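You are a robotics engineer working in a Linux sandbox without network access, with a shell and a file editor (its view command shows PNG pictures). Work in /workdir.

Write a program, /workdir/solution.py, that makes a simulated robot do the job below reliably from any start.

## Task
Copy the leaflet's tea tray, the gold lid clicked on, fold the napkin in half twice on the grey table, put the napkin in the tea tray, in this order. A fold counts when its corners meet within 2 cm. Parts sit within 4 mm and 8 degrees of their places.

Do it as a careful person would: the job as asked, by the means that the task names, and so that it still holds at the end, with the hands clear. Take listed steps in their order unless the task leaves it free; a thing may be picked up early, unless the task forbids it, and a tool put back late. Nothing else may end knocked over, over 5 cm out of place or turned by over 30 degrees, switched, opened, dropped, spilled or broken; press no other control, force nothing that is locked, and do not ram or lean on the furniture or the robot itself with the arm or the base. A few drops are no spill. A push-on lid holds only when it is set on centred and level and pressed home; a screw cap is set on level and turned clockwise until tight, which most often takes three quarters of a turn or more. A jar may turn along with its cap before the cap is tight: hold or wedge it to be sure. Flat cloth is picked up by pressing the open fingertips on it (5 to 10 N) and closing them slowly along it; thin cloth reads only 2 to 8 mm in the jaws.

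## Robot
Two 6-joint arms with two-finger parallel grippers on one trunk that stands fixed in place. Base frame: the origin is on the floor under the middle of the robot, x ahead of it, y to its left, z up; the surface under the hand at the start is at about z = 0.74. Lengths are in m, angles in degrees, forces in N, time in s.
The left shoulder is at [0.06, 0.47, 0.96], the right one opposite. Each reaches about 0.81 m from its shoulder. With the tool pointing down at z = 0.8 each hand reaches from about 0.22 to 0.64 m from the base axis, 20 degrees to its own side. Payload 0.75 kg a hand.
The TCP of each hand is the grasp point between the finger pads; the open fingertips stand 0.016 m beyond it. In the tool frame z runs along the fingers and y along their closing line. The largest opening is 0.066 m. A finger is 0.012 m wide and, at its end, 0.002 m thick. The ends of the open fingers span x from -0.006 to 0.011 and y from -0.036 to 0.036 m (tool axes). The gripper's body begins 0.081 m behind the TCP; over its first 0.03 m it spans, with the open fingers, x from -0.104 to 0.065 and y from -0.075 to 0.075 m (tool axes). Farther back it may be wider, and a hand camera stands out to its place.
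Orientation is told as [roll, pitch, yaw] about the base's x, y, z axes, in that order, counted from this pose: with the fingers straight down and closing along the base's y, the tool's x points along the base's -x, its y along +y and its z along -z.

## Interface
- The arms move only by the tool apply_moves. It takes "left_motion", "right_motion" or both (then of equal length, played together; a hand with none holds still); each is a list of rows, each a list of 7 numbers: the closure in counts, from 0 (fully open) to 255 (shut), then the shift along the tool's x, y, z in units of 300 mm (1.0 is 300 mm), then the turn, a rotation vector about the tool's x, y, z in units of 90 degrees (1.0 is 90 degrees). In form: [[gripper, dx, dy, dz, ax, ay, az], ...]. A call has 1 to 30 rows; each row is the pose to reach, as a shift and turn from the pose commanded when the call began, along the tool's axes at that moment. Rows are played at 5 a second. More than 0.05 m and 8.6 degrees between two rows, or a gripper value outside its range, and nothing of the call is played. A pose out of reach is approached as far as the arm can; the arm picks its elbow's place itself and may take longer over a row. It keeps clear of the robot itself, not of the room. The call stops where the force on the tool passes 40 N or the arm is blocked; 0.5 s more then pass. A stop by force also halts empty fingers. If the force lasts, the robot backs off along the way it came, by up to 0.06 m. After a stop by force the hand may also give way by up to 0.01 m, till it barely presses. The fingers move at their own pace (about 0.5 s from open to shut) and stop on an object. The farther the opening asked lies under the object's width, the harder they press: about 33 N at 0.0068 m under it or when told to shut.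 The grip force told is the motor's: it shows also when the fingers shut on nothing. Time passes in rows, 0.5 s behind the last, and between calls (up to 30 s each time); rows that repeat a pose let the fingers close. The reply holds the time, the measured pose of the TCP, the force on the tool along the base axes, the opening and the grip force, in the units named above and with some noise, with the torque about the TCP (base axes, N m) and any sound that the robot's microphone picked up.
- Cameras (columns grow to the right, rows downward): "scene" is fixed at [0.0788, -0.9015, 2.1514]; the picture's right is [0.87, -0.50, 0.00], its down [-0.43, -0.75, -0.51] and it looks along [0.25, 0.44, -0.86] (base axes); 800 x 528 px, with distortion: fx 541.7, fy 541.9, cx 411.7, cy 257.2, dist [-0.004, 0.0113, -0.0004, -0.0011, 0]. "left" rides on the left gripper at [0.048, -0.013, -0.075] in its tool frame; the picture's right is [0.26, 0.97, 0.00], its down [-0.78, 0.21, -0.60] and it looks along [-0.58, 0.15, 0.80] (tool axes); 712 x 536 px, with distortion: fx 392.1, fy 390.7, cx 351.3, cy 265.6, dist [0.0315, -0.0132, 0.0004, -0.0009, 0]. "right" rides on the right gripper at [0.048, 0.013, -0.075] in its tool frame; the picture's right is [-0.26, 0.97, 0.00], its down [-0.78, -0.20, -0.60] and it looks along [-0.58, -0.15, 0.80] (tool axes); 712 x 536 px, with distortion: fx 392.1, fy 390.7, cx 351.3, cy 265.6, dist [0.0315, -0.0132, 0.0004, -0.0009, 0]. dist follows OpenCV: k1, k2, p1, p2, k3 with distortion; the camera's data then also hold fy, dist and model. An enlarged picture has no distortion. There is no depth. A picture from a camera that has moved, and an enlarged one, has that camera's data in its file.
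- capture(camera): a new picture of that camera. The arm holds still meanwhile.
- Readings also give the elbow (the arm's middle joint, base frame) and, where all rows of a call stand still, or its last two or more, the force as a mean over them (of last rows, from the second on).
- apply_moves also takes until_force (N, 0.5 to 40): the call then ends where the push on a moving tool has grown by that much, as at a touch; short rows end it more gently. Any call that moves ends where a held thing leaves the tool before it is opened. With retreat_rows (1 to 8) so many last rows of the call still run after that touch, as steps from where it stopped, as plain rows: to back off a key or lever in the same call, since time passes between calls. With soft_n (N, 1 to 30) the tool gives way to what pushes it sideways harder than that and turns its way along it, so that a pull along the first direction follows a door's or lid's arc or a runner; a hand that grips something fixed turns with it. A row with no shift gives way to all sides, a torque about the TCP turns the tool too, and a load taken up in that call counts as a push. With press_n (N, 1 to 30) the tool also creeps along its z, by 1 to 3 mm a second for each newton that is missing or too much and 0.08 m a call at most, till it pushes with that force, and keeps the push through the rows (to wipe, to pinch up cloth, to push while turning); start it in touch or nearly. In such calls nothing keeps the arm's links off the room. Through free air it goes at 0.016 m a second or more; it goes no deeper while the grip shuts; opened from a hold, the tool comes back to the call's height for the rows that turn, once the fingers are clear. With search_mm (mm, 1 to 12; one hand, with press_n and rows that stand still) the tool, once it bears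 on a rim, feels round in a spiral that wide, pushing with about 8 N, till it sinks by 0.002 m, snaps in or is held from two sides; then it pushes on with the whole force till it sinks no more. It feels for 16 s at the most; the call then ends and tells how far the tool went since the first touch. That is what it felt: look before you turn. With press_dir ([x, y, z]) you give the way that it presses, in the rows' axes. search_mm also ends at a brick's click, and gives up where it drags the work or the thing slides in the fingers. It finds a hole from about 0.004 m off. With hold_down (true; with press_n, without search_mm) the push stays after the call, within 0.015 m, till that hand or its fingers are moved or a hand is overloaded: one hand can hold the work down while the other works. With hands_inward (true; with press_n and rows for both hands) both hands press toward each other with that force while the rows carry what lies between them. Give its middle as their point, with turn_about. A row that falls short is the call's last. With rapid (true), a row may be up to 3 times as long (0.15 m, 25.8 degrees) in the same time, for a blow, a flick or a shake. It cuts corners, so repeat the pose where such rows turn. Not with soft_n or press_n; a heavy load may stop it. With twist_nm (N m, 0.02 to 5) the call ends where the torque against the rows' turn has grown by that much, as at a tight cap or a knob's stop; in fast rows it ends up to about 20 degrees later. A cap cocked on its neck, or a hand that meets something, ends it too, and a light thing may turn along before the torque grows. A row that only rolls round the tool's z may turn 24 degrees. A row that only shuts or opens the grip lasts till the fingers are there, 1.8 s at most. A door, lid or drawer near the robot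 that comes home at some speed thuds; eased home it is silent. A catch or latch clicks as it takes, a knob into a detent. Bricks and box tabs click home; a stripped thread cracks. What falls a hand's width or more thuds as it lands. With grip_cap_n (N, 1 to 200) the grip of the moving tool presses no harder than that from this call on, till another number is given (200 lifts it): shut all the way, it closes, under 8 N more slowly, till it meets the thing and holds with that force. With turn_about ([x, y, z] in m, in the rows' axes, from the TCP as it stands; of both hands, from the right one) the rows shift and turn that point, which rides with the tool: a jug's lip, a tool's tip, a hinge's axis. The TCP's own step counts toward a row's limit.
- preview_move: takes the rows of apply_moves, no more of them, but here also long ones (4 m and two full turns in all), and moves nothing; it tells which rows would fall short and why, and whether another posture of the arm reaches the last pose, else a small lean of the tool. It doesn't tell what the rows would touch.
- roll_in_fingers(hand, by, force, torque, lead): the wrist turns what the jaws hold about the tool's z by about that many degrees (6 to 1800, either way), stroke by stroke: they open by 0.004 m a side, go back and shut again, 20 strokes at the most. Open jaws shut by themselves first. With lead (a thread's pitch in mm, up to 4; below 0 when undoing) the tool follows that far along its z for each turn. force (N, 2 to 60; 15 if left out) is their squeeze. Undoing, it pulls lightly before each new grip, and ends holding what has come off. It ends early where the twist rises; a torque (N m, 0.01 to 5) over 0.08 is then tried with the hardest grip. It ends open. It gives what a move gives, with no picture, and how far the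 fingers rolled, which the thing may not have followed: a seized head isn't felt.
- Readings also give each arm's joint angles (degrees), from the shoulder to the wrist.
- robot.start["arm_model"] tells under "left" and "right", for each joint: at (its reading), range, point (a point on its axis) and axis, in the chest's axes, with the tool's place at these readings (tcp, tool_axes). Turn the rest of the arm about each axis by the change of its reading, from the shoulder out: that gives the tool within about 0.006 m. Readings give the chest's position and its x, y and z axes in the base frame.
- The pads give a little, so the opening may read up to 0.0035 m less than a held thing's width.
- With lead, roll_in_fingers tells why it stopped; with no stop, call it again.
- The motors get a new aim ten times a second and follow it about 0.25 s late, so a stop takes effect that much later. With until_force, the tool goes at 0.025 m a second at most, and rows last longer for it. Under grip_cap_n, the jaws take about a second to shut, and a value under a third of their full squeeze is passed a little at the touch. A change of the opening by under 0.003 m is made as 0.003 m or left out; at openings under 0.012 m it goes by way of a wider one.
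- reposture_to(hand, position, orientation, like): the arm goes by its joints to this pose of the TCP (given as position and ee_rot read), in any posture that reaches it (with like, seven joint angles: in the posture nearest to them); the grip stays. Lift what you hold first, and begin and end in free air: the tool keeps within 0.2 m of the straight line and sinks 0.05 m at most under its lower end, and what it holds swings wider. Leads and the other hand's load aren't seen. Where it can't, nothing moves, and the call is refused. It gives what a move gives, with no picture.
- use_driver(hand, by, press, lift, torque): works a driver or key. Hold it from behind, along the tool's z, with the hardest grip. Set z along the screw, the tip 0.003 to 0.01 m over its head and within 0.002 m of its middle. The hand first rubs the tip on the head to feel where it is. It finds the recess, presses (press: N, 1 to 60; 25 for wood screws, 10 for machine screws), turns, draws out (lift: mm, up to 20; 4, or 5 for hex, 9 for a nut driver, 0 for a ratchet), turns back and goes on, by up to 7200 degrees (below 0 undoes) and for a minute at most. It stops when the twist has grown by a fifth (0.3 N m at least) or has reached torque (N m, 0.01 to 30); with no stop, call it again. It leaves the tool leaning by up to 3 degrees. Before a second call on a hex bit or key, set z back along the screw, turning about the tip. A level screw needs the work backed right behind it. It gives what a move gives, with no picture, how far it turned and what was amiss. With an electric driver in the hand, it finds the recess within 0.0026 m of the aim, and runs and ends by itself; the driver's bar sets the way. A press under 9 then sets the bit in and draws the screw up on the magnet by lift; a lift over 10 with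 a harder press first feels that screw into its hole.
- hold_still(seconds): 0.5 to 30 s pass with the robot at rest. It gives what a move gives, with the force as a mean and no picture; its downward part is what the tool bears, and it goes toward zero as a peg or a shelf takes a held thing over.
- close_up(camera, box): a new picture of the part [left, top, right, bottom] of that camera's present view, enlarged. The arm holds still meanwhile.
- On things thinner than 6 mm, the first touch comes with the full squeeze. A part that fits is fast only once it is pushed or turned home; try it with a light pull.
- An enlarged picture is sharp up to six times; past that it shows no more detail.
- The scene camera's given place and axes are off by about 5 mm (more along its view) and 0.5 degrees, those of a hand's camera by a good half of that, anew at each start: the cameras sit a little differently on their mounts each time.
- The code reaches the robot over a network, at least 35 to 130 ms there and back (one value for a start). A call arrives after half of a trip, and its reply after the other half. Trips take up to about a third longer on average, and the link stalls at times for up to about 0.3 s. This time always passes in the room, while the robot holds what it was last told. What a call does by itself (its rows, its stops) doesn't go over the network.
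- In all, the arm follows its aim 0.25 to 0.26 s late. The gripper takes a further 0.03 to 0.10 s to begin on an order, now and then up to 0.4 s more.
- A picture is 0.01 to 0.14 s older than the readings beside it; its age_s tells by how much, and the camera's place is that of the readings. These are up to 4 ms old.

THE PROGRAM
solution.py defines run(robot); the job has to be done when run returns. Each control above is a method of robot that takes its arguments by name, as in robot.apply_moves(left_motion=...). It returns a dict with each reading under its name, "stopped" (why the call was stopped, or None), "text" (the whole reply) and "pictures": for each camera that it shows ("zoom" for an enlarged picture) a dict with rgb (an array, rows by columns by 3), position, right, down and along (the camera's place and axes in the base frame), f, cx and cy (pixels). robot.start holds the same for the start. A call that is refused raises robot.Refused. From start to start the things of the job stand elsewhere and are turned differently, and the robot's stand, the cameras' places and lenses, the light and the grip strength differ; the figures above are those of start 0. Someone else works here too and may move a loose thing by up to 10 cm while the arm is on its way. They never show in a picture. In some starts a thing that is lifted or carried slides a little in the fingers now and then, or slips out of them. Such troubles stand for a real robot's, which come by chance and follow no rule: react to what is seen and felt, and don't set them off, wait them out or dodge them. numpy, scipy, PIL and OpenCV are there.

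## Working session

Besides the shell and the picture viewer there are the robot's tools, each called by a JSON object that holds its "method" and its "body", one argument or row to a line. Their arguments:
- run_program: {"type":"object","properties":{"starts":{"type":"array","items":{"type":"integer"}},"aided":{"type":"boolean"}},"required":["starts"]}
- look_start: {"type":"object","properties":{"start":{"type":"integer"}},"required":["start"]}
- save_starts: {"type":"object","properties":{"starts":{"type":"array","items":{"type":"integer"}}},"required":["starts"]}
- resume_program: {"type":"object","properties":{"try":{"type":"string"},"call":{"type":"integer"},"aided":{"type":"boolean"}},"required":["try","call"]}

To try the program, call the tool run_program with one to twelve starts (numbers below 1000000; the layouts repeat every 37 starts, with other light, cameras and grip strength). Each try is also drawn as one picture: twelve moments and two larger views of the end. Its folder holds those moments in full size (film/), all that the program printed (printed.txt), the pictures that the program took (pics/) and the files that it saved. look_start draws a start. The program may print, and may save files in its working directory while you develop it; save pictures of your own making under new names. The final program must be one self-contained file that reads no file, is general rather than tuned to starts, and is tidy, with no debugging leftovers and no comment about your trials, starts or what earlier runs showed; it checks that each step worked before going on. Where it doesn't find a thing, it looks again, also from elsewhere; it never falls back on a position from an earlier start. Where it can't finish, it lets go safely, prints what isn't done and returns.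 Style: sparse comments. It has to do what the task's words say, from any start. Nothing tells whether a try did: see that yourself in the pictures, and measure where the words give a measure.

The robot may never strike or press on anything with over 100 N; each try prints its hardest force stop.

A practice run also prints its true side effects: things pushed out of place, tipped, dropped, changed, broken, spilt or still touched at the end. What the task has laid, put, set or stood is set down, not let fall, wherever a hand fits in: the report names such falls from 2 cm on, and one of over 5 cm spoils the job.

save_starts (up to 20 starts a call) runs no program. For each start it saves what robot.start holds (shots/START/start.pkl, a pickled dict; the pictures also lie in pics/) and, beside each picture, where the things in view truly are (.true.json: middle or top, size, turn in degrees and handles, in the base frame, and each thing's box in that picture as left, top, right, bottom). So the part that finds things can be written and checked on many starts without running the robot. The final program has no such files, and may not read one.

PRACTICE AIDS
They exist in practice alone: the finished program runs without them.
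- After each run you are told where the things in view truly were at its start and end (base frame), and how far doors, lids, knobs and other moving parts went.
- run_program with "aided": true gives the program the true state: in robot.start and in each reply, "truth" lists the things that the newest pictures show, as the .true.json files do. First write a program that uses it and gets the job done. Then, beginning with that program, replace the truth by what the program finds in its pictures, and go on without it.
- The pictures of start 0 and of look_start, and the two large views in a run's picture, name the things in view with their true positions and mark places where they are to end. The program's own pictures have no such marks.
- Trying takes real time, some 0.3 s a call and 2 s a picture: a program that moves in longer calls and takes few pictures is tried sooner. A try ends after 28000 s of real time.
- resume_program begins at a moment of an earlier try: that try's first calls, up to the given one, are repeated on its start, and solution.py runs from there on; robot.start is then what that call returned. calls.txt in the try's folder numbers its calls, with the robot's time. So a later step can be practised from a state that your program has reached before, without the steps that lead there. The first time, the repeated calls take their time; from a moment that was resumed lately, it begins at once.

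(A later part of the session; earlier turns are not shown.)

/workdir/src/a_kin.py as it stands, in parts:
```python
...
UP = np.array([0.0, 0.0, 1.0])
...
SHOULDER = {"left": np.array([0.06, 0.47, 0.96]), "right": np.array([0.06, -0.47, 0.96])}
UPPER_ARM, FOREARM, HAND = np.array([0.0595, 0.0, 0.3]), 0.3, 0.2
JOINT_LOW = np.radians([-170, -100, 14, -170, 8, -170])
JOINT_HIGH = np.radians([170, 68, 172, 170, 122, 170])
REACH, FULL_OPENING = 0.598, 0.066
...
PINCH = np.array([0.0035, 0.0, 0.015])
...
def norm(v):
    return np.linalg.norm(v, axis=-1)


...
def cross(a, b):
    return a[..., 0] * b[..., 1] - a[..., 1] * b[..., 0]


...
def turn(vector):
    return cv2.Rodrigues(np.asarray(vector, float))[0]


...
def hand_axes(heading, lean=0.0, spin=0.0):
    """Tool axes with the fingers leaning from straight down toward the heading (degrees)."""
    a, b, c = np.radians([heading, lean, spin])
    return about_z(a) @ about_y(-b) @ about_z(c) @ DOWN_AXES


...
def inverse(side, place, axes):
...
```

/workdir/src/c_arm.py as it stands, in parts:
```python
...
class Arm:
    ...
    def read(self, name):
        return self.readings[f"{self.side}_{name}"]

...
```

```bash
cd /workdir && cat src/b_see.py; cat dev/rec.py dev/mk.sh
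```

```text
class Kind:
    """A round part. In mm: its profile (radius, height), its rings (radius, height, dip toward the eye) and the height
    of the fingertips on it. Then the limits of its top's looks, as View.looks gives them."""

    def __init__(self, name, profile, rings, grasp, looks):
        self.name, self.looks = name, np.array(looks)
        self.radii, self.heights = np.array(profile).T / 1000
        self.rings = np.array(rings) / 1000
        self.height, self.radius = self.heights[-1], self.radii.max()
        self.grasp = grasp / 1000
        self.width = 2 * self.radius_at(self.grasp + np.arange(0, 0.012, 0.001)).max()

    def radius_at(self, heights):
        return np.interp(heights, self.heights, self.radii)

    def depth(self, place, axis, points):
        """How deep points lie in the part; below 0 outside it."""
        offsets = points - place
        z = offsets @ axis
        r = np.sqrt(np.maximum((offsets ** 2).sum(-1) - z ** 2, 0))
        return np.minimum(self.radius_at(z) - r, np.minimum(z, self.height - z))

    def hides(self, place, axis, points, eye, margin):
        rays = unit(eye - points)
        nearest = ((place + axis * self.height / 2 - points) * rays).sum(-1)
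        steps = np.clip(nearest[:, None] + np.linspace(-0.045, 0.045, 46), 0.001, norm(eye - points)[:, None])
        return self.depth(place, axis, points[:, None] + steps[..., None] * rays[:, None]).max(1) > -margin

    def edges(self, place, axes, eye):
        axis = axes[:, 2]
        height = (eye - place) @ axis
        out = eye - place - height * axis
        u = unit(out)
        v = np.cross(axis, u)
        a = np.linspace(0, 2 * np.pi, 48, endpoint=False)[:, None]
        points = [r * (np.cos(a) * u + np.sin(a) * v) + (z - sag * np.cos(a)) * axis for r, z, sag in self.rings]
        tangents = [np.cos(a) * v - np.sin(a) * u] * len(points)
        z = np.arange(0.003, self.height - 0.003, 0.0002)
        r, slope = self.radius_at(z), (self.radius_at(z + 0.002) - self.radius_at(z - 0.002)) / 0.004
        cosine = np.clip((r + slope * (height - z)) / (norm(out) + 1e-9), -1, 1)
        run = np.cumsum(np.hypot(r * np.gradient(np.arccos(cosine)), 0.0002 * norm(unit(eye - place) @ axes[:, :2]))) // 0.003
        keep = (np.diff(run, prepend=0) > 0) & (abs(cosine) < 1) & (abs(slope) < 0.42)
        z, r, slope, cosine = (x[keep, None] for x in (z, r, slope, cosine))
        for side in (1, -1):
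            outward = cosine * u + side * np.sqrt(1 - cosine ** 2) * v
            points.append(r * outward + z * axis)
            tangents.append(axis + slope * outward)
        points, tangents = place + np.vstack(points), np.vstack(tangents)
        seen = ~self.hides(place, axis, points, eye, -0.0007)
        return points[seen], tangents[seen]


CUP = Kind("cup", [(20, 0), (21, 1), (21.5, 12), (23.3, 20), (26.6, 31), (27, 40), (26.9, 53), (26, 54)],
           [(27, 53.5, 0), (23.8, 53.6, 0.1), (21.1, 0.7, -0.4)],
           34, [(-0.35, 0), (-0.35, -0.06), (-1.3, 0.1), (-2.2, -0.5)])
POT = Kind("honey pot", [(20, 0), (20.9, 1), (21.2, 12), (22.7, 18), (25.8, 32), (25.1, 45), (19.5, 63), (20.7, 74), (20.3, 75)],
           [(20.9, 74.3, 0.1), (17.8, 74.7, 0.6), (20.5, 0.7, -0.4)],
           31, [(0.01, 0.15), (-0.17, -0.01), (-1.2, 0.45), (-2.2, -0.5)])
CADDY = Kind("caddy", [(25, 0), (25, 56), (23.3, 56.1), (23.3, 66), (22.5, 67)],
             [(23, 66, -0.6), (20.4, 67.2, 0.3), (24.9, 56, 0.3), (24.9, 0.4, -0.4)],
             38, [(0.15, 0.4), (-0.45, -0.18), (-1.7, -0.6), (-2.2, 0)])
GOLD_LID = Kind("gold lid", [(26, 0), (25.9, 15), (25, 16)],
                [(25, 15.8, 0), (25.8, 0.2, 0.2)],
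                7.5, [(-0.05, 0.4), (-1.2, -0.2), (-0.6, 0.9), (-0.5, 0.2)])
POT_LID = Kind("pot lid", [(14, 0), (14, 6.9), (22.5, 7), (22.5, 9.5), (7.1, 12.5), (7.5, 19), (7.9, 26), (5, 29)],
               [(22.8, 8.4, 0.5)],
               16, [(-0.1, 0.12), (-0.1, 0.09), (0.14, 0.9), (-0.55, 0.15)])
STRAINER = Kind("strainer", [(16.5, 0), (22.5, 25.9), (28.5, 26), (28.5, 29)],
                [(28.4, 28.9, 0), (21.6, 29, 0), (16, 0.3, -0.3)],
                21, [(-0.04, 0.12), (-0.045, 0.09), (-0.85, 0.2), (-1.15, 0.05)])
PARTS = [CUP, CUP, STRAINER, POT, CADDY, POT_LID, GOLD_LID]

TABLE_Z, TRAY_HEIGHT, SOCKET_DEPTH = 0.74, 0.018, 0.012
TRAY_TINT = np.array([0.7, 0.6, -0.5])
TRAY_HALF = np.array([0.16, 0.15])
BASIN = np.array([[-0.153, -0.143], [0.066, 0.143]])
SOCKETS = np.array([[0.113, 0.105, 0.0225], [0.113, 0.035, 0.0225], [0.113, -0.035, 0.0225], [0.113, -0.105, 0.026]])


def box_corners(low, high):
    return np.array([[low[0], low[1]], [high[0], low[1]], [high[0], high[1]], [low[0], high[1]]])


def tray_edges(place, axes, eye):
    """The tray's outline, basin and sockets, each running with the bright wood on its left."""
    eye = axes.T @ (eye - place)
    points, tangents = [], []
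    for corners, outer in ((box_corners(-TRAY_HALF, TRAY_HALF), True), (box_corners(*BASIN)[::-1], False)):
        for a, b in zip(corners, np.roll(corners, -1, 0)):
            side_shows = outer and cross(b - a, eye[:2] - a) < 0
            line = a + np.linspace(0.02, 0.98, 56)[:, None] * (b - a)
            points.append(np.c_[line, np.full(56, 0 if side_shows else TRAY_HEIGHT)])
            tangents.append(np.tile(at(unit(b - a), 0), (56, 1)))
    a = np.linspace(0, 2 * np.pi, 40, endpoint=False)
    for x, y, r in SOCKETS:
        points.append(np.c_[x + r * np.cos(a), y + r * np.sin(a), 0 * a + TRAY_HEIGHT])
        tangents.append(np.c_[np.sin(a), -np.cos(a), 0 * a])
    return place + np.vstack(points) @ axes.T, np.vstack(tangents) @ axes.T


def finger_edges(opening):
    """The fingers' outline in the tool frame, running with the finger on its right."""
    tip_back, tip_front = np.array([-1.23, -0.1, 15]), np.array([8.55, -0.1, 15])
    lines = [(tip_back, tip_front, 8, 0.15, 0.85), ([8.55, 2.27, 15], [15.73, 17.03, -20], 20, 0.04, 0.75),
             ([-17.39, 4.37, -30], tip_back, 24, 0, 0.96)]
    points, tangents = [], []
    for side in (1, -1):
        for a, b, count, begin, end in lines:
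            a, b = ((np.array(p) / 1000 + [0, opening / 2, 0]) * [1, side, 1] for p in (a, b))
            points.append(a + np.linspace(begin, end, count)[:, None] * (b - a))
            tangents.append(np.tile(unit(b - a) * side, (count, 1)))
    return np.vstack(points), np.vstack(tangents)


class Fit:
    """Where a model's edges lie in a picture, and what share of them was found there."""

    def __init__(self, place, axes, share=0.0, count=0, in_view=0.0):
        self.place, self.axes, self.share, self.count, self.in_view = place, axes, share, count, in_view
        self.axis = axes[:, 2]


class View:
    """A picture of a hand's camera, without its distortion, placed by the arm's calibration."""

    FINGER = np.array([[-1.2, -0.1, 15], [8.6, -0.1, 15], [8.6, 2.3, 15], [14.5, 14.5, -14], [21, 29, -40], [5, 45, -60],
                       [-28.2, 7.4, -60]]) / 1000

    def __init__(self, picture, arm):
        self.arm, self.joints, self.opening = arm, arm.joints(), arm.read("opening")
        self.f, self.centre = picture["f"], np.array([picture["cx"], picture["cy"]])
        lens = np.array([[self.f, 0, picture["cx"]], [0, self.f, picture["cy"]], [0, 0, 1]])
        given = lens * [[1, 1, 1], [1, picture.get("fy", self.f) / self.f, 1], [1, 1, 1]]
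        size = picture["rgb"].shape[1::-1]
        maps = cv2.initUndistortRectifyMap(given, np.array(picture.get("dist", [0] * 5), float), None, lens, size, cv2.CV_32FC1)
        rgb = cv2.remap(picture["rgb"], *maps, cv2.INTER_CUBIC, borderMode=cv2.BORDER_REPLICATE)
        self.rgb = cv2.GaussianBlur(rgb.astype(np.float32), (0, 0), 0.8)
        self.update()

    def update(self):
        self.tool = forward(self.arm.side, self.joints + self.arm.bias)
        self.eye, self.axes = compose(self.tool, self.arm.camera)
        hidden = np.zeros(self.rgb.shape[:2], np.uint8)
        for side in (1, -1):
            corners = (self.FINGER + [0, self.opening / 2, 0]) * [1, side, 1]
            cv2.fillPoly(hidden, [np.round(self.project(self.tool[0] + corners @ self.tool[1].T)).astype(np.int32)], 1)
        self.clear = cv2.dilate(hidden, np.ones((9, 9), np.uint8)) == 0
        self.clear[:3] = self.clear[-3:] = self.clear[:, :3] = self.clear[:, -3:] = False

    def project(self, points):
        local = (points - self.eye) @ self.axes
        return np.clip(local[..., :2] / np.maximum(local[..., 2:], 0.003) * self.f + self.centre, -9000, 9000)

    def sample(self, pixels):
        flat = pixels.reshape(len(pixels), -1, 2).astype(np.float32)
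        return cv2.remap(self.rgb, flat, None, cv2.INTER_LINEAR, borderMode=cv2.BORDER_REPLICATE).reshape(*pixels.shape[:-1], 3)

    def shows(self, pixels):
        spots = np.clip(np.round(pixels).astype(int), 0, np.array(self.clear.shape[::-1]) - 1)
        return self.clear[spots[..., 1], spots[..., 0]]

    def unhidden(self, points, things, margin=0.002):
        seen = self.shows(self.project(points))
        for thing in things:
            if seen.any():
                seen[seen] = ~thing.kind.hides(thing.place, thing.axis, points[seen], self.eye, margin)
        return seen

    def steps_across(self, pixels, normals, reach, tint):
        """Edge strength (0 to 1) at half-pixel steps along the normals, and each peak's exact offset."""
        offsets = np.arange(-2 * reach - 3, 2 * reach + 4) / 2
        spots = pixels[:, None] + offsets[:, None] * normals[:, None]
        along = normals[:, None, ::-1] * [1, -1]
        before, after = self.sample(spots - 1.5 * along), self.sample(spots + 1.5 * along)
        colours = (before + after + self.sample(spots)) / 3
        change = colours[:, 4:] - colours[:, :-4]
        size = norm(change) if tint is None else np.maximum(change @ tint, 0)
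        left, middle, right = size[:, :-2], size[:, 1:-1], size[:, 2:]
        peak = (middle >= left) & (middle > right) & self.shows(spots[:, 3:-3])
        contrast = np.maximum(middle - 0.8 * norm(after - before)[:, 3:-3], 0) / (colours[:, 3:-3].mean(2) + 60)
        exact = offsets[3:-3] + 0.25 * (left - right) / np.minimum(left - 2 * middle + right, -1e-6)
        return peak * contrast ** 2 / (contrast ** 2 + 0.045 ** 2), exact

    def fit(self, edges, place, axes, spread, things=(), tint=None, pivot=0.0):
        """Lays a model's edges on the picture's: a random search within the spread (3 shifts, 3 turns), then least squares."""
        spread, change = np.array(spread, float), np.zeros(6)
        middle = place + pivot * axes[:, 2]
        draws = np.random.default_rng(0).normal(size=(2500, 6)) * spread
        draws[0] = 0
        for scale in (1, 0.5, 0.25, 0.1, 0, 0, 0, 0):
            rotation = turn(change[3:])
            fit = Fit(middle + change[:3] + rotation @ (place - middle), rotation @ axes)
            points, tangents = edges(fit.place, fit.axes, self.eye)
            seen = self.unhidden(points, things)
            if seen.sum() < 12:
                return fit
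            points, tangents = points[seen], tangents[seen]
            pixels = self.project(points)
            normals = unit(self.project(points + 1e-4 * tangents) - pixels)[:, ::-1] * [1, -1]
            moves = [*np.eye(3), *(np.cross(e, points - middle - change[:3]) for e in np.eye(3))]
            slopes = np.array([((self.project(points + 1e-5 * m) - pixels) * normals).sum(1) for m in moves]).T / 1e-5
            if scale:
                shifts = (scale * draws @ slopes.T).astype(np.float32)
                reach = int(min(2.5 * shifts.std(0).max(), 90)) + 3
                strength = self.steps_across(pixels, normals, reach, tint)[0]
                slack = max(0.22 * shifts.std(), 0.7)
                soft = strength.copy()
                for k in range(1, int(4 * slack) + 1):
                    near = strength * np.exp(-(k / 2 / slack) ** 2 / 2)
                    soft[:, k:] = np.maximum(soft[:, k:], near[:, :-k])
                    soft[:, :-k] = np.maximum(soft[:, :-k], near[:, k:])
                soft[:, [0, -1]] = 0
                scores = soft[np.arange(len(points)), np.clip(np.round(2 * (shifts + reach)).astype(int), 0, 4 * reach)].mean(1)
                change += scale * draws[np.argmax(scores - 0.006 * (((change + scale * draws) / (spread + 1e-9)) ** 2).sum(1))]
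            else:
                strength, exact = self.steps_across(pixels, normals, 3, tint)
                best = np.arange(len(points)), np.argmax(strength * np.exp(-(np.arange(-6, 7) / 5) ** 2), 1)
                strength, misses = strength[best], np.clip(exact[best], -4, 4)
                weights = 0.5 * strength / (1 + (misses / 0.8) ** 2)
                prior = np.diag(1 / (spread + 1e-6) ** 2)
                change += np.linalg.solve(slopes.T * weights @ slopes + prior, slopes.T @ (weights * misses) - prior @ change)
        fit.share, fit.count, fit.in_view = np.mean(strength * np.exp(-(misses / 1.5) ** 2)), len(points), seen.mean()
        return fit

    def fit_part(self, kind, place, axis, spread, things=()):
        return self.fit(kind.edges, place, axes_about(axis), spread, things, pivot=kind.rings[0][1])

    def fit_tray(self, place, axes, spread, things=()):
        return self.fit(tray_edges, place, axes, spread, things, TRAY_TINT)

    def fit_camera(self):
        """The camera's pose in the tool frame, from where the open fingers lie in the picture."""
        points, tangents = finger_edges(self.opening)
        self.clear[3:-3, 3:-3] = True
        fit = self.fit(lambda place, axes, eye: (place + points @ axes.T, tangents @ axes.T), *self.tool,
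                       [0.003] * 3 + [0.004] * 3, tint=np.full(3, 0.6), pivot=-0.075)
        return relative((fit.place, fit.axes), (self.eye, self.axes)), fit.share

    def from_above(self, z, low, high, cell):
        """The picture laid on a level plane: the plane's points, their colours and which of them show."""
        x, y = np.meshgrid(np.arange(low[0], high[0], cell), np.arange(low[1], high[1], cell))
        points = np.dstack([x, y, np.full_like(x, z)])
        pixels = self.project(points)
        return points, self.sample(pixels), self.shows(pixels)

    def likely_places(self, outlines, z, low, high, cell, blur, count):
        """Where on a level plane the picture's edges best follow one of the outlines (points and tangents about 0)."""
        border = max(abs(points).max() for points, _ in outlines) + cell
        points, colours, shown = self.from_above(z, np.subtract(low, border), np.add(high, border), cell)
        gy, gx = np.gradient(np.log(colours + 40), axis=(0, 1))
        energy = (gx ** 2 + gy ** 2).sum(2) + 0.025 ** 2
        fields = [cv2.GaussianBlur(f / energy * shown, (0, 0), blur / cell) for f in ((gy ** 2 - gx ** 2).sum(2), -2 * (gx * gy).sum(2))]
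        half, scores = int(border / cell) + 1, []
        for outline, tangents in outlines:
            columns, rows = (np.round(outline[:, :2] / cell).astype(int) + half).T
            angles, score = 2 * np.arctan2(tangents[:, 1], tangents[:, 0]), 0
            for field, weights in zip(fields, (np.cos(angles), np.sin(angles))):
                kernel = np.zeros((2 * half + 1, 2 * half + 1), np.float32)
                np.add.at(kernel, (rows, columns), weights / len(outline))
                score = score + cv2.filter2D(field.astype(np.float32), -1, kernel, borderType=cv2.BORDER_CONSTANT)
            scores.append(score * np.all((points[..., :2] >= low) & (points[..., :2] <= high), 2))
        best = np.max(scores, 0)
        peaks = np.argwhere((best > 0.08) & (best >= cv2.dilate(best, np.ones((13, 13), np.uint8))))
        peaks = sorted(map(tuple, peaks), key=lambda peak: -best[peak])[:count]
        return [(points[peak], np.argmax([score[peak] for score in scores])) for peak in peaks]

    def likely_parts(self, kind, low, high, count):
        a = np.linspace(0, 2 * np.pi, 120, endpoint=False)
        radius, height, _ = kind.rings[0]
        rings = [(np.c_[np.cos(a), np.sin(a)] * radius * scale, np.c_[-np.sin(a), np.cos(a)]) for scale in (0.88, 0.94, 1, 1.06)]
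        return [p - height * UP for p, _ in self.likely_places(rings, TABLE_Z + height, low, high, 0.0015, 0.001, count)]

    def note_grey(self):
        """Keeps the table's colour, as this camera shows it."""
        _, colours, shown = self.from_above(TABLE_Z, (0.31, -0.42), (0.66, 0.52), 0.004)
        colours = colours[shown & (np.ptp(colours, axis=2) < 0.3 * colours.max(2)) & (colours.min(2) > 60)]
        if len(colours) > 900:
            self.arm.greys.append(np.median(colours, 0))
            self.arm.grey = np.median(self.arm.greys, 0)

    def colours_on(self, fit, radii, height):
        a, r = (g.ravel()[:, None] for g in np.meshgrid(np.linspace(0, 6.1, 30), radii))
        pixels = self.project(fit.place + r * (np.cos(a) * fit.axes[:, 0] + np.sin(a) * fit.axes[:, 1]) + height * fit.axis)
        pixels = pixels[self.shows(pixels)]
        return self.sample(pixels) if len(pixels) else np.zeros((1, 3))

    def looks(self, kind, fit):
        """The top's log red/green, blue/green and brightness against the table, and its darkest tenth against its rim."""
        radius, height, _ = kind.rings[0]
        top, rim = self.colours_on(fit, radius * np.linspace(0.15, 0.7, 5), height), self.colours_on(fit, [radius - 0.0014], height)
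        red, green, blue = np.log((np.median(top, 0) + 5) / (self.arm.grey + 5))
        return np.array([red - green, blue - green, green, np.log((np.percentile(top.mean(1), 10) + 5) / (np.median(rim.mean(1)) + 5))])

    def resembles(self, kind, fit):
        looks = self.looks(kind, fit)
        return bool(np.all((looks > kind.looks[:, 0]) & (looks < kind.looks[:, 1])))

    def find_parts(self, kinds, low, high, doubt, things=()):
        """The upright parts within an area, best first; doubt is how far the camera's tilt may be off."""
        found = []
        for kind in kinds:
            for place in self.likely_parts(kind, low, high, 3 + int(9 * norm(np.subtract(high, low)))):
                if self.resembles_roughly(kind, place):
                    depth = 0.003 + 0.7 * doubt * norm(place - self.eye)
                    fit = self.fit_part(kind, place, UP, [0.004, 0.004, depth, doubt, doubt, 0], things)
                    fit.kind, fit.score = kind, fit.share + 0.0008 * fit.count - 0.02 * ((fit.place[2] - TABLE_Z) / depth) ** 2
                    if fit.share > 0.48 and fit.score > 0.55 and fit.in_view > 0.55 and self.resembles(kind, fit):
                        found.append(fit)
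        kept = []
        for fit in sorted(found, key=lambda fit: -fit.score):
            top = fit.place + fit.kind.rings[0][1] * fit.axis
            if all(norm(np.cross(unit(top - self.eye), other.place + other.kind.rings[0][1] * other.axis - self.eye)) > 0.025 for other in kept):
                kept.append(fit)
        return kept

    def resembles_roughly(self, kind, place):
        looks = self.looks(kind, Fit(place, np.eye(3)))[:2]
        return np.all((looks > kind.looks[:2, 0] - 0.1) & (looks < kind.looks[:2, 1] + 0.1))

    def find_tray(self, doubt):
        yaws = np.radians(np.arange(-24, 25, 6))
        outlines = [tray_edges(np.zeros(3), about_z(yaw), UP) for yaw in yaws]
        spread = [0.008, 0.008, 0.3 * doubt, doubt, doubt, 0.04]
        fits = [self.fit_tray(at(place, TABLE_Z), about_z(yaws[i]), spread)
                for place, i in self.likely_places(outlines, TABLE_Z + TRAY_HEIGHT, (0.3, -0.7), (0.7, 0), 0.003, 0.005, 5)]
        return max(fits, key=lambda fit: (fit.share - 0.4) * fit.count, default=None)


class Thing:
    """A part or the tray at one resting place, with every look that the hands have had at it there."""

    def __init__(self, kind, z=TABLE_Z):
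        self.kind, self.z, self.looks = kind, z, []
        self.mark = np.array([0, 0, kind.rings[0][1] if kind else TRAY_HEIGHT])
        self.place, self.axes, self.axis = np.zeros(3), np.eye(3), UP

    def seen(self, view, fit):
        self.looks.append((view.arm, view.joints, relative(view.tool, (fit.place + fit.axes @ self.mark, fit.axes))))
        self.place, self.axes, self.axis = fit.place, fit.axes, fit.axis

    def last_seen(self):
        """Its pose by the last look alone: right for that hand, near where it looked from."""
        arm, joints, local = self.looks[-1]
        place, axes = compose(forward(arm.side, joints + arm.bias), local)
        return place - (axes @ self.mark if self.kind is None else self.mark), axes


def calibrate(arms, things):
    """Finds the joints' offsets with which all looks at each thing agree and put it level at its known height."""
    things = [thing for thing in things if thing.looks]
    for sweep in range(4):
        size = 12 + 3 * len(things)
        normal, pull = np.diag([1 / BIAS_SPREAD ** 2] * 12 + [1e-3] * (size - 12)), np.zeros(size)
        pull[:12] = -np.concatenate([arm.bias for arm in arms]) / BIAS_SPREAD ** 2
        for k, thing in enumerate(things):
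            yaw = np.arctan2(thing.axes[1, 0], thing.axes[0, 0])
            for arm, joints, local in thing.looks:
                tool = forward(arm.side, joints + arm.bias)
                (place, axes), (eye, _) = compose(tool, local), compose(tool, arm.camera)
                points, pivots = joint_axes(arm.side, joints + arm.bias)
                slopes, first = np.zeros((6, size)), 6 * arms.index(arm)
                slopes[:, first:first + 6] = np.c_[np.cross(pivots, place - points), pivots].T
                slopes[[0, 1, 5], 12 + 3 * k + np.arange(3)] = -1
                miss = np.r_[place - at(thing.place, thing.z + thing.mark[2]), turn_vector(axes @ about_z(-yaw))]
                distance, ray = norm(place - eye), unit(place - eye)
                across = 0.001 + 0.005 * distance
                weights = np.zeros((6, 6))
                weights[:3, :3] = np.linalg.inv(across ** 2 * np.eye(3) + np.outer(ray, ray) * (0.05 * distance ** 2) ** 2 * bool(thing.kind))
                weights[3:, 3:] = np.eye(3) / 0.007 ** 2 * (thing.kind is None)
                weights /= 1 + (miss @ weights @ miss / 12 if sweep else 0)
                normal += slopes.T @ weights @ slopes
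                pull -= slopes.T @ weights @ miss
        change = np.linalg.solve(normal, pull)
        for i, arm in enumerate(arms):
            arm.bias = arm.bias + change[6 * i:6 * i + 6]
        for thing, (x, y, yaw) in zip(things, change[12:].reshape(-1, 3)):
            thing.place, thing.axis = at(thing.place[:2] + [x, y], thing.z), UP
            thing.axes = about_z(np.arctan2(thing.axes[1, 0], thing.axes[0, 0]) + yaw)


import pickle, traceback
def LOG(*a): print(*a)
class Recorder:
    def __init__(s,robot):
        s.r=robot; s.start=robot.start; s.Refused=robot.Refused; s.last=dict(robot.start); s.log=[]; s.truth=robot.start.get('truth'); s.n=0; s.bench=None
        s.add('start',{},robot.start)
    def add(s,name,kw,r):
        d=dict(r); d['pictures']={c:dict(p,rgb=cv2.imencode('.png',p['rgb'])[1].tobytes()) for c,p in (r.get('pictures') or {}).items()}
        if s.bench: d['arms']={a.side:(a.bias.copy(),a.camera,a.grey,a.held and (a.held.kind.name,a.held.local)) for a in s.bench.arms}
        d['n']=s.n
        s.log.append((name,kw,d,{k:v for k,v in s.last.items() if k not in('pictures','text','truth','arm_model')}))
    def __getattr__(s,name):
        def f(**kw):
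            s.n+=1
            r=getattr(s.r,name)(**kw); s.add(name,kw,r)
            if 'left_position' in r: s.last=r
            if r.get('truth'): s.truth=r['truth']
            if r.get('stopped'): LOG('   call',s.n,'STOPPED',r['stopped'])
            for x in r.get('text','').split('\n'):
                if 'out of reach' in x or 'leant' in x: LOG('   call',s.n,'SHORT',x)
            for k in r:
                if 'sound' in k or 'heard' in k: LOG('   call',s.n,k,r[k])
            return r
        return f
    def mark(s,tag,data): s.log.append(('mark',tag,{'data':data},{}))
    def save(s): pickle.dump(s.log,open('log.pkl','wb'))
def run(robot):
    global LOG
    rec=Recorder(robot); out=open('log.txt','w')
    def LOG(*a): print('[%d %.0f]'%(rec.n,rec.last['time']),*a,file=out,flush=True)
    try: main(rec)
    except Exception: LOG(traceback.format_exc()); print(traceback.format_exc()[-600:])
    finally: rec.save()
#!/bin/bash
cd /workdir; cat src/[a-e]_*.py dev/rec.py dev/util.py dev/$1.py > solution.py; python -c "import ast;ast.parse(open('solution.py').read())"
```

```bash
cd /workdir && cat dev/e24.py; cat dev/m4.py; cat dev/g.sh; cat > dev/e25.py <<'E'
import sys; sys.path.insert(0,'dev')
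exec(open('src/a_kin.py').read())
def ok(side,tips,ax):
    p=tips-ax@PINCH
    if norm(p-HAND*ax[:,2]-SHOULDER[side])>REACH-.004: return False
    q=inverse(side,p,ax); return np.all(q>JOINT_LOW+.03) and np.all(q<JOINT_HIGH-.03)
def rng(side,tips,rho,lean,body=True):
    e=np.array([np.cos(np.radians(-rho)),np.sin(np.radians(-rho)),0])
    g=[]
    for t in range(-60,66,1):
        ax=turn(e*np.radians(t))@hand_axes(-rho,lean)
        if ok(side,tips,ax): g.append(t)
    if not g: return None
    runs=np.split(np.array(g),np.flatnonzero(np.diff(g)>1)+1)
    return [(int(r[0]),int(r[-1])) for r in runs]
for rho in (0,15,30,45):
  for x in (.32,.35):
    for y in (-.06,-.03,0,.03):
        e=np.array([np.cos(np.radians(-rho)),np.sin(np.radians(-rho)),0]); n=np.cross(UP,e)
        L=np.array([x,y,.76]); R=L+.15*e
        print(rho,x,y,'END L',rng('left',L,rho,40),'R',rng('right',R,rho,6),' START L',rng('left',L+.215*n+.15*UP,rho,40),'R',rng('right',R+.215*n+.15*UP,rho,6),rng('right',R+.215*n+.15*UP,rho,18))
E
python dev/e25.py
```

```text
exec(open('/workdir/dev/lab.py').read())
exec(open('/workdir/src/c_arm.py').read())
class A(Arm):
    def __init__(s,side): s.side=side; s.shoulder=SHOULDER[side]; s.outward=1 if side=='left' else -1
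L,R=A('left'),A('right')
def _box(x,y,z): return np.array([(a,b,c) for a in x for b in y for c in z])
body=np.vstack([_box((-.028,.028),(-.075,.075),(-.111,-.075)),_box((-.104,-.02),(-.022,.022),(-.16,-.1)),_box((.03,.065),(-.025,.025),(-.09,-.06))])
def ok(psi,sg,mid,h,tau,leanR=40,leanL=6):
    u=np.array([np.cos(np.radians(psi)),np.sin(np.radians(psi)),0]); 
    for arm,lean in((L,leanL),(R,leanR)):
        ax=turn(u*np.radians(tau*sg))@hand_axes(psi,lean); p=at(mid,.742+h)+arm.outward*.076*u-ax@PINCH
        if not arm.reaches(p,ax,.004): return False
        pts=p+body@ax.T
        if pts[:,0].min()<.165 or pts[:,2].min()<.75: return False
    return True
for psi,sg in ((-15,1),(0,1),(15,1),(30,1),(60,1),(90,1),(45,-1),(70,-1),(90,-1),(110,-1),(135,-1)):
    d=sg*np.array([np.sin(np.radians(psi)),-np.cos(np.radians(psi))]); out=[]
    for x in np.arange(.30,.56,.02):
        for y in np.arange(-.06,.2,.02):
            e=np.array([x,y]); u=np.array([-d[1],d[0]])
            foot=np.array([e+a*d+b*u for a in(.02,-.2) for b in(-.09,.09)])
            if foot[:,0].min()<.275 or foot[:,1].min()<-.12 or foot[:,0].max()>.62: continue
            te=[t for t in range(-40,56,5) if ok(psi,sg,e,.018,t)]; ts=[t for t in range(-40,56,5) if ok(psi,sg,e-.215*d,.166,t)]
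            if te and ts: out.append((max(te),round(x,2),round(y,2),min(te),min(ts),max(ts)))
    out.sort(key=lambda o:(-o[0],abs(o[4])))
    print(psi,sg,[tuple(float(v) for v in o) for o in out[:3]])
exec(open('/workdir/dev/lab.py').read()); exec(open('/workdir/dev/mock.py').read()); exec(open('/workdir/dev/util.py').read())
for f in ('c_arm','d_job','e_cloth'): exec(compile(open(f'/workdir/src/{f}.py').read(),f,'exec'))
exec(compile(open('/workdir/dev/%s.py'%sys.argv[2]).read(),sys.argv[2],'exec'))
import os
if 'K' in os.environ: KK=int(os.environ['K'])
m=Mock(int(sys.argv[1])); t0=time.time()
def LOG(*a): print('[%d %.0f]'%(m.n,m.t),*a)
def zoom_at(*a): pass
def nap(*a): pass
def own(r): return None
def gaps(r,tag): LOG(tag,[(a.tips()*1000).round().tolist() for a in r.bench.arms],[round(float(np.degrees(np.arcsin(a.pose()[1][0,2])))) for a in r.bench.arms])
_grip=m.grip
def grip(h,g): _grip(h,g); m.op[h]=max(m.op[h],.002)
m.grip=grip
def rect(c,hx,hy): m.nap=np.c_[np.array(c)+box_corners([-hx,-hy],[hx,hy]),[.741]*4]
def wrap(name,after):
    f=getattr(Napkin,name)
    def g(s,*a,**k): r=f(s,*a,**k); after(*a); return r
    setattr(Napkin,name,g)
wrap('spin',lambda c,d,g,a,*k:rect(g,.1715 if k[0]>.08 else .086,.086))
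_pe=Napkin.pinch_end
def pe(s,*a):
    global orange
    o=orange; orange=lambda v,c:-np.ones(c.shape[:-1]) if c.shape[:2]==(5,5) else o(v,c)
    try: return _pe(s,*a)
    finally: orange=o
Napkin.pinch_end=pe
_di=Arm.drawn_in
def di(s,p,ax):
    q=_di(s,p,ax)
    if norm(q[0]-p)>.002: print('DRAWN IN',s.side,m.n,(p*1000).round(),round(norm(q[0]-p)*1000))
    return q
Arm.drawn_in=di
def _box(x,y,z,d=.008): return np.stack(np.meshgrid(*[np.linspace(a,b,2+int((b-a)/d)) for a,b in(x,y,z)]),-1).reshape(-1,3)
_body=np.vstack([_box((-.028,.028),(-.075,.075),(-.111,-.075)),_box((-.104,-.02),(-.022,.022),(-.16,-.1)),_box((.03,.065),(-.025,.025),(-.09,-.06)),_box((-.03,.03),(-.035,.035),(-.21,-.11))])
from scipy.spatial import cKDTree
_go=m.go; low=[1,0]
def go2(h,pose):
    _go(h,pose); P=[]
    for k in('left','right'):
        t=m.tool(k); P.append(t[0]+np.vstack([_body,hand_points(m.op[k])[:108]])@t[1].T)
    d=cKDTree(P[0]).query(P[1])[0].min() if norm(P[0].mean(0)-P[1].mean(0))<.35 else 1
    if d<.02 and (m.n!=low[1] or d<low[0]-.003): print('HANDGAP',m.n,round(d*1000)); low[:]=d,m.n
    if np.degrees(m.q[h][4])<14: print('Q5',h,m.n,np.degrees(m.q[h]).round())
m.go=go2
main(m)
print('real',time.time()-t0,'sim',m.t,'calls',m.n)
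#!/bin/bash
# g.sh run regex
for d in /workdir/runs/$1_start*; do echo "== ${d##*start} $(grep -h VARIANT $d/log.txt | sed 's/.*VARIANT//')"; grep -E "$2" $d/log.txt | sed -E 's/ open [0-9.]+ top 0\./ ^/; s/^\[[0-9]+ [0-9]+\] +//; s/GAPS //; s/, /,/g; s/\.0\b//g' | cut -c1-${3:-110}; done
0 0.32 -0.06 END L [(-60, -42), (-33, 12)] R [(-9, 65)]  START L [(-59, -41), (-35, 65)] R [(59, 65)] [(48, 65)]
0 0.32 -0.03 END L [(-60, -39), (-30, 22)] R [(-1, 65)]  START L [(-53, -40), (-34, 65)] R None [(59, 65)]
0 0.32 0 END L [(-60, -36), (-27, 31)] R [(7, 65)]  START L [(-47, -38), (-33, 65)] R None None
0 0.32 0.03 END L [(-60, -34), (-25, 41)] R [(15, 65)]  START L [(-60, -53), (-41, -37), (-32, 65)] R None None
0 0.35 -0.06 END L [(-60, -42), (-34, 10)] R [(-2, 65)]  START L [(-52, -40), (-35, 65)] R None [(57, 65)]
0 0.35 -0.03 END L [(-60, -39), (-31, 19)] R [(6, 65)]  START L [(-47, -38), (-33, 65)] R None None
0 0.35 0 END L [(-60, -37), (-28, 29)] R [(15, 65)]  START L [(-60, -56), (-42, -37), (-32, 65)] R None None
0 0.35 0.03 END L [(-60, -34), (-25, 38)] R [(24, 65)]  START L [(-60, -45), (-37, -37), (-29, 65)] R None None
15 0.32 -0.06 END L [(-52, -36), (-29, 25)] R [(-16, 65)]  START L [(-60, -37), (-21, 65)] R [(49, 65)] [(44, 60)]
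15 0.32 -0.03 END L [(-49, -33), (-26, 35)] R [(-9, 65)]  START L [(-60, -35), (-18, 65)] R [(58, 65)] [(53, 63)]
15 0.32 0 END L [(-45, -30), (-23, 45)] R [(-3, 65)]  START L [(-60, -32), (-16, 65)] R None [(64, 65)]
15 0.32 0.03 END L [(-42, -28), (-21, 55)] R [(4, 65)]  START L [(-60, -28), (-14, 65)] R None None
15 0.35 -0.06 END L [(-48, -36), (-30, 23)] R [(-10, 65)]  START L [(-60, -36), (-20, 65)] R [(58, 65)] [(51, 64)]
15 0.35 -0.03 END L [(-45, -33), (-27, 33)] R [(-3, 65)]  START L [(-60, -33), (-17, 65)] R None [(62, 65)]
15 0.35 0 END L [(-41, -30), (-24, 43)] R [(3, 65)]  START L [(-60, -30), (-15, 65)] R None None
15 0.35 0.03 END L [(-38, -28), (-21, 53)] R [(10, 65)]  START L [(-60, -26), (-13, 65)] R None None
30 0.32 -0.06 END L [(-60, -40), (-30, -29), (-21, 40)] R [(-23, 30), (39, 65)]  START L [(-60, 65)] R [(40, 62)] [(39, 60)]
30 0.32 -0.03 END L [(-60, -38), (-28, -25), (-21, 51)] R [(-17, 31), (42, 65)]  START L [(-60, 65)] R [(47, 63)] [(46, 64)]
30 0.32 0 END L [(-60, -36), (-26, -23), (-18, 61)] R [(-11, 33), (44, 65)]  START L [(-60, 65)] R [(55, 65)] [(55, 65)]
30 0.32 0.03 END L [(-60, -34), (-23, -21), (-15, 65)] R [(-5, 34), (46, 65)]  START L [(-60, 65)] R None None
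30 0.35 -0.06 END L [(-60, -34), (-18, 38)] R [(-17, 35), (38, 65)]  START L [(-60, 65)] R [(47, 65)] [(45, 61)]
30 0.35 -0.03 END L [(-60, -33), (-16, 49)] R [(-12, 35), (42, 65)]  START L [(-60, 65)] R [(55, 65)] [(53, 65)]
30 0.35 0 END L [(-60, -31), (-23, -22), (-17, 59)] R [(-6, 36), (45, 65)]  START L [(-60, 65)] R [(65, 65)] [(64, 65)]
30 0.35 0.03 END L [(-60, -29), (-21, -20), (-15, 65)] R [(0, 37), (47, 65)]  START L [(-60, 65)] R None None
45 0.32 -0.06 END L [(-60, -26), (-7, 58)] R [(-31, 27), (38, 41)]  START L [(-60, 65)] R [(32, 56)] [(32, 59), (65, 65)]
45 0.32 -0.03 END L [(-60, -22), (-5, 65)] R [(-26, 29), (39, 49)]  START L [(-60, 65)] R [(37, 59)] [(39, 61)]
45 0.32 0 END L [(-60, -18), (-4, 65)] R [(-20, 32), (40, 63)]  START L [(-60, 65)] R [(44, 62)] [(46, 64)]
45 0.32 0.03 END L [(-60, -15), (-5, 65)] R [(-14, 36), (40, 65)]  START L [(-60, 65)] R [(51, 65)] [(55, 65)]
45 0.35 -0.06 END L [(-60, -25), (-6, 57)] R [(-25, 28)]  START L [(-60, 65)] R [(38, 58)] [(39, 62)]
45 0.35 -0.03 END L [(-60, -22), (-3, 65)] R [(-20, 30), (41, 44)]  START L [(-60, 65)] R [(44, 60)] [(45, 64)]
45 0.35 0 END L [(-60, -19), (-1, 65)] R [(-14, 32), (43, 53)]  START L [(-60, 65)] R [(51, 64)] [(54, 65)]
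45 0.35 0.03 END L [(-60, -15), (0, 65)] R [(-9, 35), (43, 65)]  START L [(-60, 65)] R [(59, 65)] [(64, 65)]
```

```bash
cd /workdir && dev/g.sh 038 "FOLD 2|3 pinched|3 hang|3 rim|3 laid|END|PINCH 3" 120; cat dev/zs.py dev/pt.py
```

```text
== 12  {'s': 0.008, 'lean': 33, 'inset': 0.01, 't2': 0.001, 'tilt1': 0.0, 'mode': 'low', 'extra': 0.006}
FOLD 2 [[1,-11,0],[23,37,0],[-11,-55,0],[11,-7,0]] ^763
PINCH 3 0.0046 inner moved [6.2 1.6]
3 pinched [[3,-5,0],[21,37,0],[-7,-49,0],[11,-7,0]] ^773
3 rim [[9,5,0],[19,36,-1],[2,-32,1],[12,-1,0]] ^817
3 laid [[10,6,0],[19,35,0],[3,-29,0],[12,0,0]] ^793
END [[10,6,0],[19,35,0],[4,-29,0],[13,0,0]] ^776
SPREAD END 39
== 123  {'s': 0.011, 'lean': 33, 'inset': 0.01, 't2': 0.001, 'tilt1': 0.0, 'mode': 'low', 'extra': 0.006}
FOLD 2 [[15,-5,0],[-13,8,1],[30,-15,-1],[2,-2,0]] ^771
PINCH 3 0.0034 inner moved [7.3 1.7]
3 pinched [[21,7,0],[-16,7,1],[39,-4,-1],[2,-4,0]] ^781
3 rim [[24,29,-1],[-15,2,0],[43,25,-1],[4,-2,0]] ^824
3 laid [[22,30,-16],[-10,0,0],[36,28,-17],[4,-2,-1]] ^798
END [[23,29,-16],[-10,0,1],[37,26,-17],[4,-3,0]] ^779
SPREAD END 48
== 160  {'s': 0.011, 'lean': 33, 'inset': 0.01, 't2': 0.004, 'tilt1': 0.0, 'mode': 'hang', 'extra': 0.004}
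FOLD 2 [[16,4,0],[1,20,0],[9,-21,0],[-6,-5,0]] ^769
PINCH 3 0.005 inner moved [5.8 1.1]
3 pinched [[16,11,-1],[0,20,0],[11,-15,-1],[-5,-6,0]] ^782
3 hang [[36,61,-29],[-3,80,-7],[19,-17,-23],[-20,2,-1]] ^906
3 laid [[34,51,0],[-37,49,-1],[48,-4,1],[-23,-6,0]] ^793
END [[31,51,0],[-37,49,-1],[45,-5,1],[-23,-7,0]] ^787
SPREAD END 61
== 197  {'s': 0.008, 'lean': 40, 'inset': 0.0075, 't2': 0.001, 'tilt1': 0.0, 'mode': 'low', 'extra': 0.009}
FOLD 2 [[5,-9,0],[-16,13,1],[35,-25,-1],[14,-3,0]] ^774
PINCH 3 0.0047 inner moved [6.3 5.2]
3 pinched [[6,-7,0],[-16,12,1],[37,-22,-1],[15,-3,0]] ^775
3 rim [[5,-2,0],[-16,-2,0],[38,1,0],[17,1,0]] ^816
3 laid [[7,-1,0],[-11,-4,0],[35,5,0],[17,2,0]] ^785
END [[7,0,0],[-11,-3,0],[35,5,0],[17,2,0]] ^78
SPREAD END 35
== 234  {'s': 0.008, 'lean': 40, 'inset': 0.0075, 't2': 0.004, 'tilt1': 0.0, 'mode': 'hang', 'extra': 0.006}
FOLD 2 [[0,-9,-1],[2,7,1],[12,-19,-2],[14,-3,0]] ^773
PINCH 3 0.006 inner moved [3.7 4.8]
3 pinched [[0,-8,0],[5,11,0],[9,-22,0],[14,-3,0]] ^777
3 hang [[-18,-36,-12],[-14,43,6],[-15,-78,-12],[-11,1,6]] ^91
3 laid [[6,10,-1],[-7,6,1],[2,-2,-3],[-11,-6,-1]] ^787
END [[7,8,-1],[-7,7,1],[3,-5,-3],[-11,-6,-1]] ^776
SPREAD END 13
== 271  {'s': 0.0, 'lean': 40, 'inset': 0.0075, 't2': 0.001, 'tilt1': 0.0, 'mode': 'low', 'extra': 0.006}
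FOLD 2 [[4,-4,-1],[-7,11,1],[18,-15,-3],[7,0,-1]] ^776
PINCH 3 0.0022 inner moved [6.6 4. ]
3 pinched [[7,-2,0],[-9,11,1],[22,-12,-2],[6,1,-1]] ^776
3 rim [[6,-2,0],[-6,10,0],[16,-7,-1],[4,5,-1]] ^805
3 laid [[8,0,-1],[-5,9,0],[16,-4,-2],[3,5,-1]] ^782
END [[8,1,-1],[-4,9,0],[15,-3,-2],[3,5,-1]] ^776
SPREAD END 15
== 308  {'s': 0.0, 'lean': 40, 'inset': 0.0075, 't2': 0.004, 'tilt1': 0.0, 'mode': 'hang', 'extra': 0.006}
FOLD 2 [[-11,28,-24],[109,-38,0],[-82,-28,-27],[38,-94,-3]] ^785
PINCH 3 0.0043 inner moved [4.9 4. ]
3 pinched [[-15,21,-25],[108,-32,0],[-82,-41,-25],[41,-94,0]] ^782
3 hang [[61,106,-7],[141,57,-20],[-5,-44,13],[75,-93,0]] ^913
3 laid [[139,92,18],[141,131,15],[24,-53,-7],[26,-14,-10]] ^792
END [[140,91,23],[141,130,16],[24,-53,-2],[25,-14,-9]] ^792
SPREAD END 192
== 345  {'s': 0.008, 'lean': 33, 'inset': 0.013, 't2': 0.001, 'tilt1': 0.0, 'mode': 'low', 'extra': 0.004}
FOLD 2 [[13,2,0],[5,11,0],[16,-14,0],[8,-5,0]] ^773
PINCH 3 0.0031 inner moved [6.4 0.3]
3 pinched [[13,9,0],[3,13,0],[19,-7,0],[9,-3,0]] ^78
3 rim [[11,13,-3],[2,10,0],[17,7,-3],[8,4,0]] ^831
3 laid [[12,13,-4],[0,7,1],[17,8,-13],[5,2,-8]] ^803
END [[14,13,-5],[0,7,2],[19,8,-15],[5,2,-8]] ^769
SPREAD END 27
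== 382  {'s': 0.0, 'lean': 33, 'inset': 0.01, 't2': 0.004, 'tilt1': 0.02, 'mode': 'hang', 'extra': 0.006}
FOLD 2 [[12,1,0],[7,29,0],[9,-28,0],[4,0,0]] ^785
PINCH 3 0.0073 inner moved [5.7 4.5]
3 pinched [[13,2,0],[6,27,0],[12,-25,0],[5,0,0]] ^771
3 hang [[28,14,1],[-18,19,-6],[42,-40,6],[-4,-35,-1]] ^914
3 laid [[35,22,0],[-72,25,0],[85,-23,0],[-22,-20,0]] ^78
END [[35,21,0],[-72,28,1],[85,-27,-1],[-22,-20,0]] ^772
SPREAD END 89
== 419  {'s': 0.0, 'lean': 33, 'inset': 0.01, 't2': 0.004, 'tilt1': -0.02, 'mode': 'low', 'extra': 0.006}
FOLD 2 [[10,1,-1],[-8,17,0],[15,-20,-1],[-3,-4,0]] ^771
PINCH 3 0.0027 inner moved [3.2 0.8]
3 pinched [[14,11,-6],[-1,18,0],[12,-11,-6],[-3,-4,0]] ^784
3 rim [[14,12,-3],[2,13,0],[4,2,-4],[-8,3,-1]] ^818
3 laid [[14,13,-3],[2,14,0],[0,3,-4],[-12,4,-1]] ^792
END [[13,9,-2],[3,13,0],[-1,-1,-3],[-11,3,-1]] ^782
SPREAD END 17
== 49  {'s': 0.008, 'lean': 33, 'inset': 0.01, 't2': 0.001, 'tilt1': 0.0, 'mode': 'hang', 'extra': 0.002}
FOLD 2 [[14,3,0],[-8,57,0],[31,-57,0],[9,-3,0]] ^767
PINCH 3 0.0062 inner moved [ 4.8 -0.2]
3 pinched [[14,9,-1],[-5,46,0],[28,-40,-1],[9,-3,0]] ^774
3 hang [[16,7,1],[-5,2,0],[30,-30,0],[9,-35,-1]] ^902
3 laid [[16,4,-1],[-8,10,0],[10,-16,-1],[-14,-10,0]] ^788
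END [[17,5,0],[-8,10,0],[11,-16,0],[-14,-11,0]] ^789
SPREAD END 21
== 86  {'s': 0.008, 'lean': 33, 'inset': 0.01, 't2': 0.004, 'tilt1': 0.0, 'mode': 'hang', 'extra': 0.006}
FOLD 2 [[15,-3,0],[5,11,0],[4,-15,0],[-6,-1,0]] ^773
PINCH 3 0.0088 inner moved [4.8 5. ]
3 pinched [[16,-3,0],[4,15,0],[6,-21,0],[-6,-3,0]] ^775
3 hang [[-27,-86,-1],[3,6,1],[-27,-99,-2],[3,-7,0]] ^903
3 laid [[-54,-19,-9],[-11,24,-1],[-14,-55,-9],[29,-12,-1]] ^78
END [[-55,-19,-11],[-11,24,-1],[-15,-55,-11],[29,-12,-1]] ^78
SPREAD END 59
# zs.py out run idx[,idx] [cols width]: the idx-th zoom pictures of every start of a run
import sys,glob
from PIL import Image,ImageDraw
out,run,idx=sys.argv[1:4]; cols=int(sys.argv[4]) if len(sys.argv)>4 else 5; W=int(sys.argv[5]) if len(sys.argv)>5 else 390; H=W*2//3
ims=[]
for i in map(int,idx.split(',')):
    for d in sorted(glob.glob(f'/workdir/runs/{run}_start*')):
        z=sorted(glob.glob(d+'/pics/*_zoom.png'))
        im=Image.open(z[i]).convert('RGB').resize((W,H)) if -len(z)<=i<len(z) else Image.new('RGB',(W,H))
        ImageDraw.Draw(im).text((4,4),d.split('start')[-1]+' #%d'%i,fill=(0,0,255)); ims.append(im)
m=Image.new('RGB',(cols*W,-(-len(ims)//cols)*H))
for i,im in enumerate(ims): m.paste(im,(i%cols*W,i//cols*H))
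m.save(out,quality=88)
import sys,pickle,re,subprocess
# pt.py out cols width crop RUN starts "from-tag" count [cams]: the pictures from the log line with that tag on
out,cols,w,crop,run,starts,tag,count=sys.argv[1:9]; cams=sys.argv[9] if len(sys.argv)>9 else 'lrz'; spec=[]
for s in starts.split(','):
    n=[int(l[1:].split()[0]) for l in open(f'/workdir/runs/{run}_start{s}/log.txt') if re.search(tag,l)]
    if not n: continue
    L=pickle.load(open(f'/workdir/runs/{run}_start{s}/log.pkl','rb'))
    ns=[d['n'] for name,kw,d,l in L if name in('capture','close_up') and d.get('n',0)>=n[0] and any(c[0] in cams for c in d['pictures'])][:int(count)]
    spec.append(f'{run}_{s}:'+','.join(map(str,ns)))
subprocess.run(['python','/workdir/dev/pk.py',out,cols,w,crop]+spec)
```

```bash
cd /workdir && python dev/pt.py dev/n070.jpg 4 480 - 038 234,271,197 "2 pressed" 4 r && grep -h "FOLD 2" runs/038_start{234,271,197}/log.txt
```

```text
12
[96 189] FOLD 2 GAPS [[0, -9, -1], [2, 7, 1], [12, -19, -2], [14, -3, 0]] open 0.27 top 0.773
[67 150] FOLD 2 GAPS [[4, -4, -1], [-7, 11, 1], [18, -15, -3], [7, 0, -1]] open 0.26 top 0.776
[97 194] FOLD 2 GAPS [[5, -9, 0], [-16, 13, 1], [35, -25, -1], [14, -3, 0]] open 0.26 top 0.774
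```

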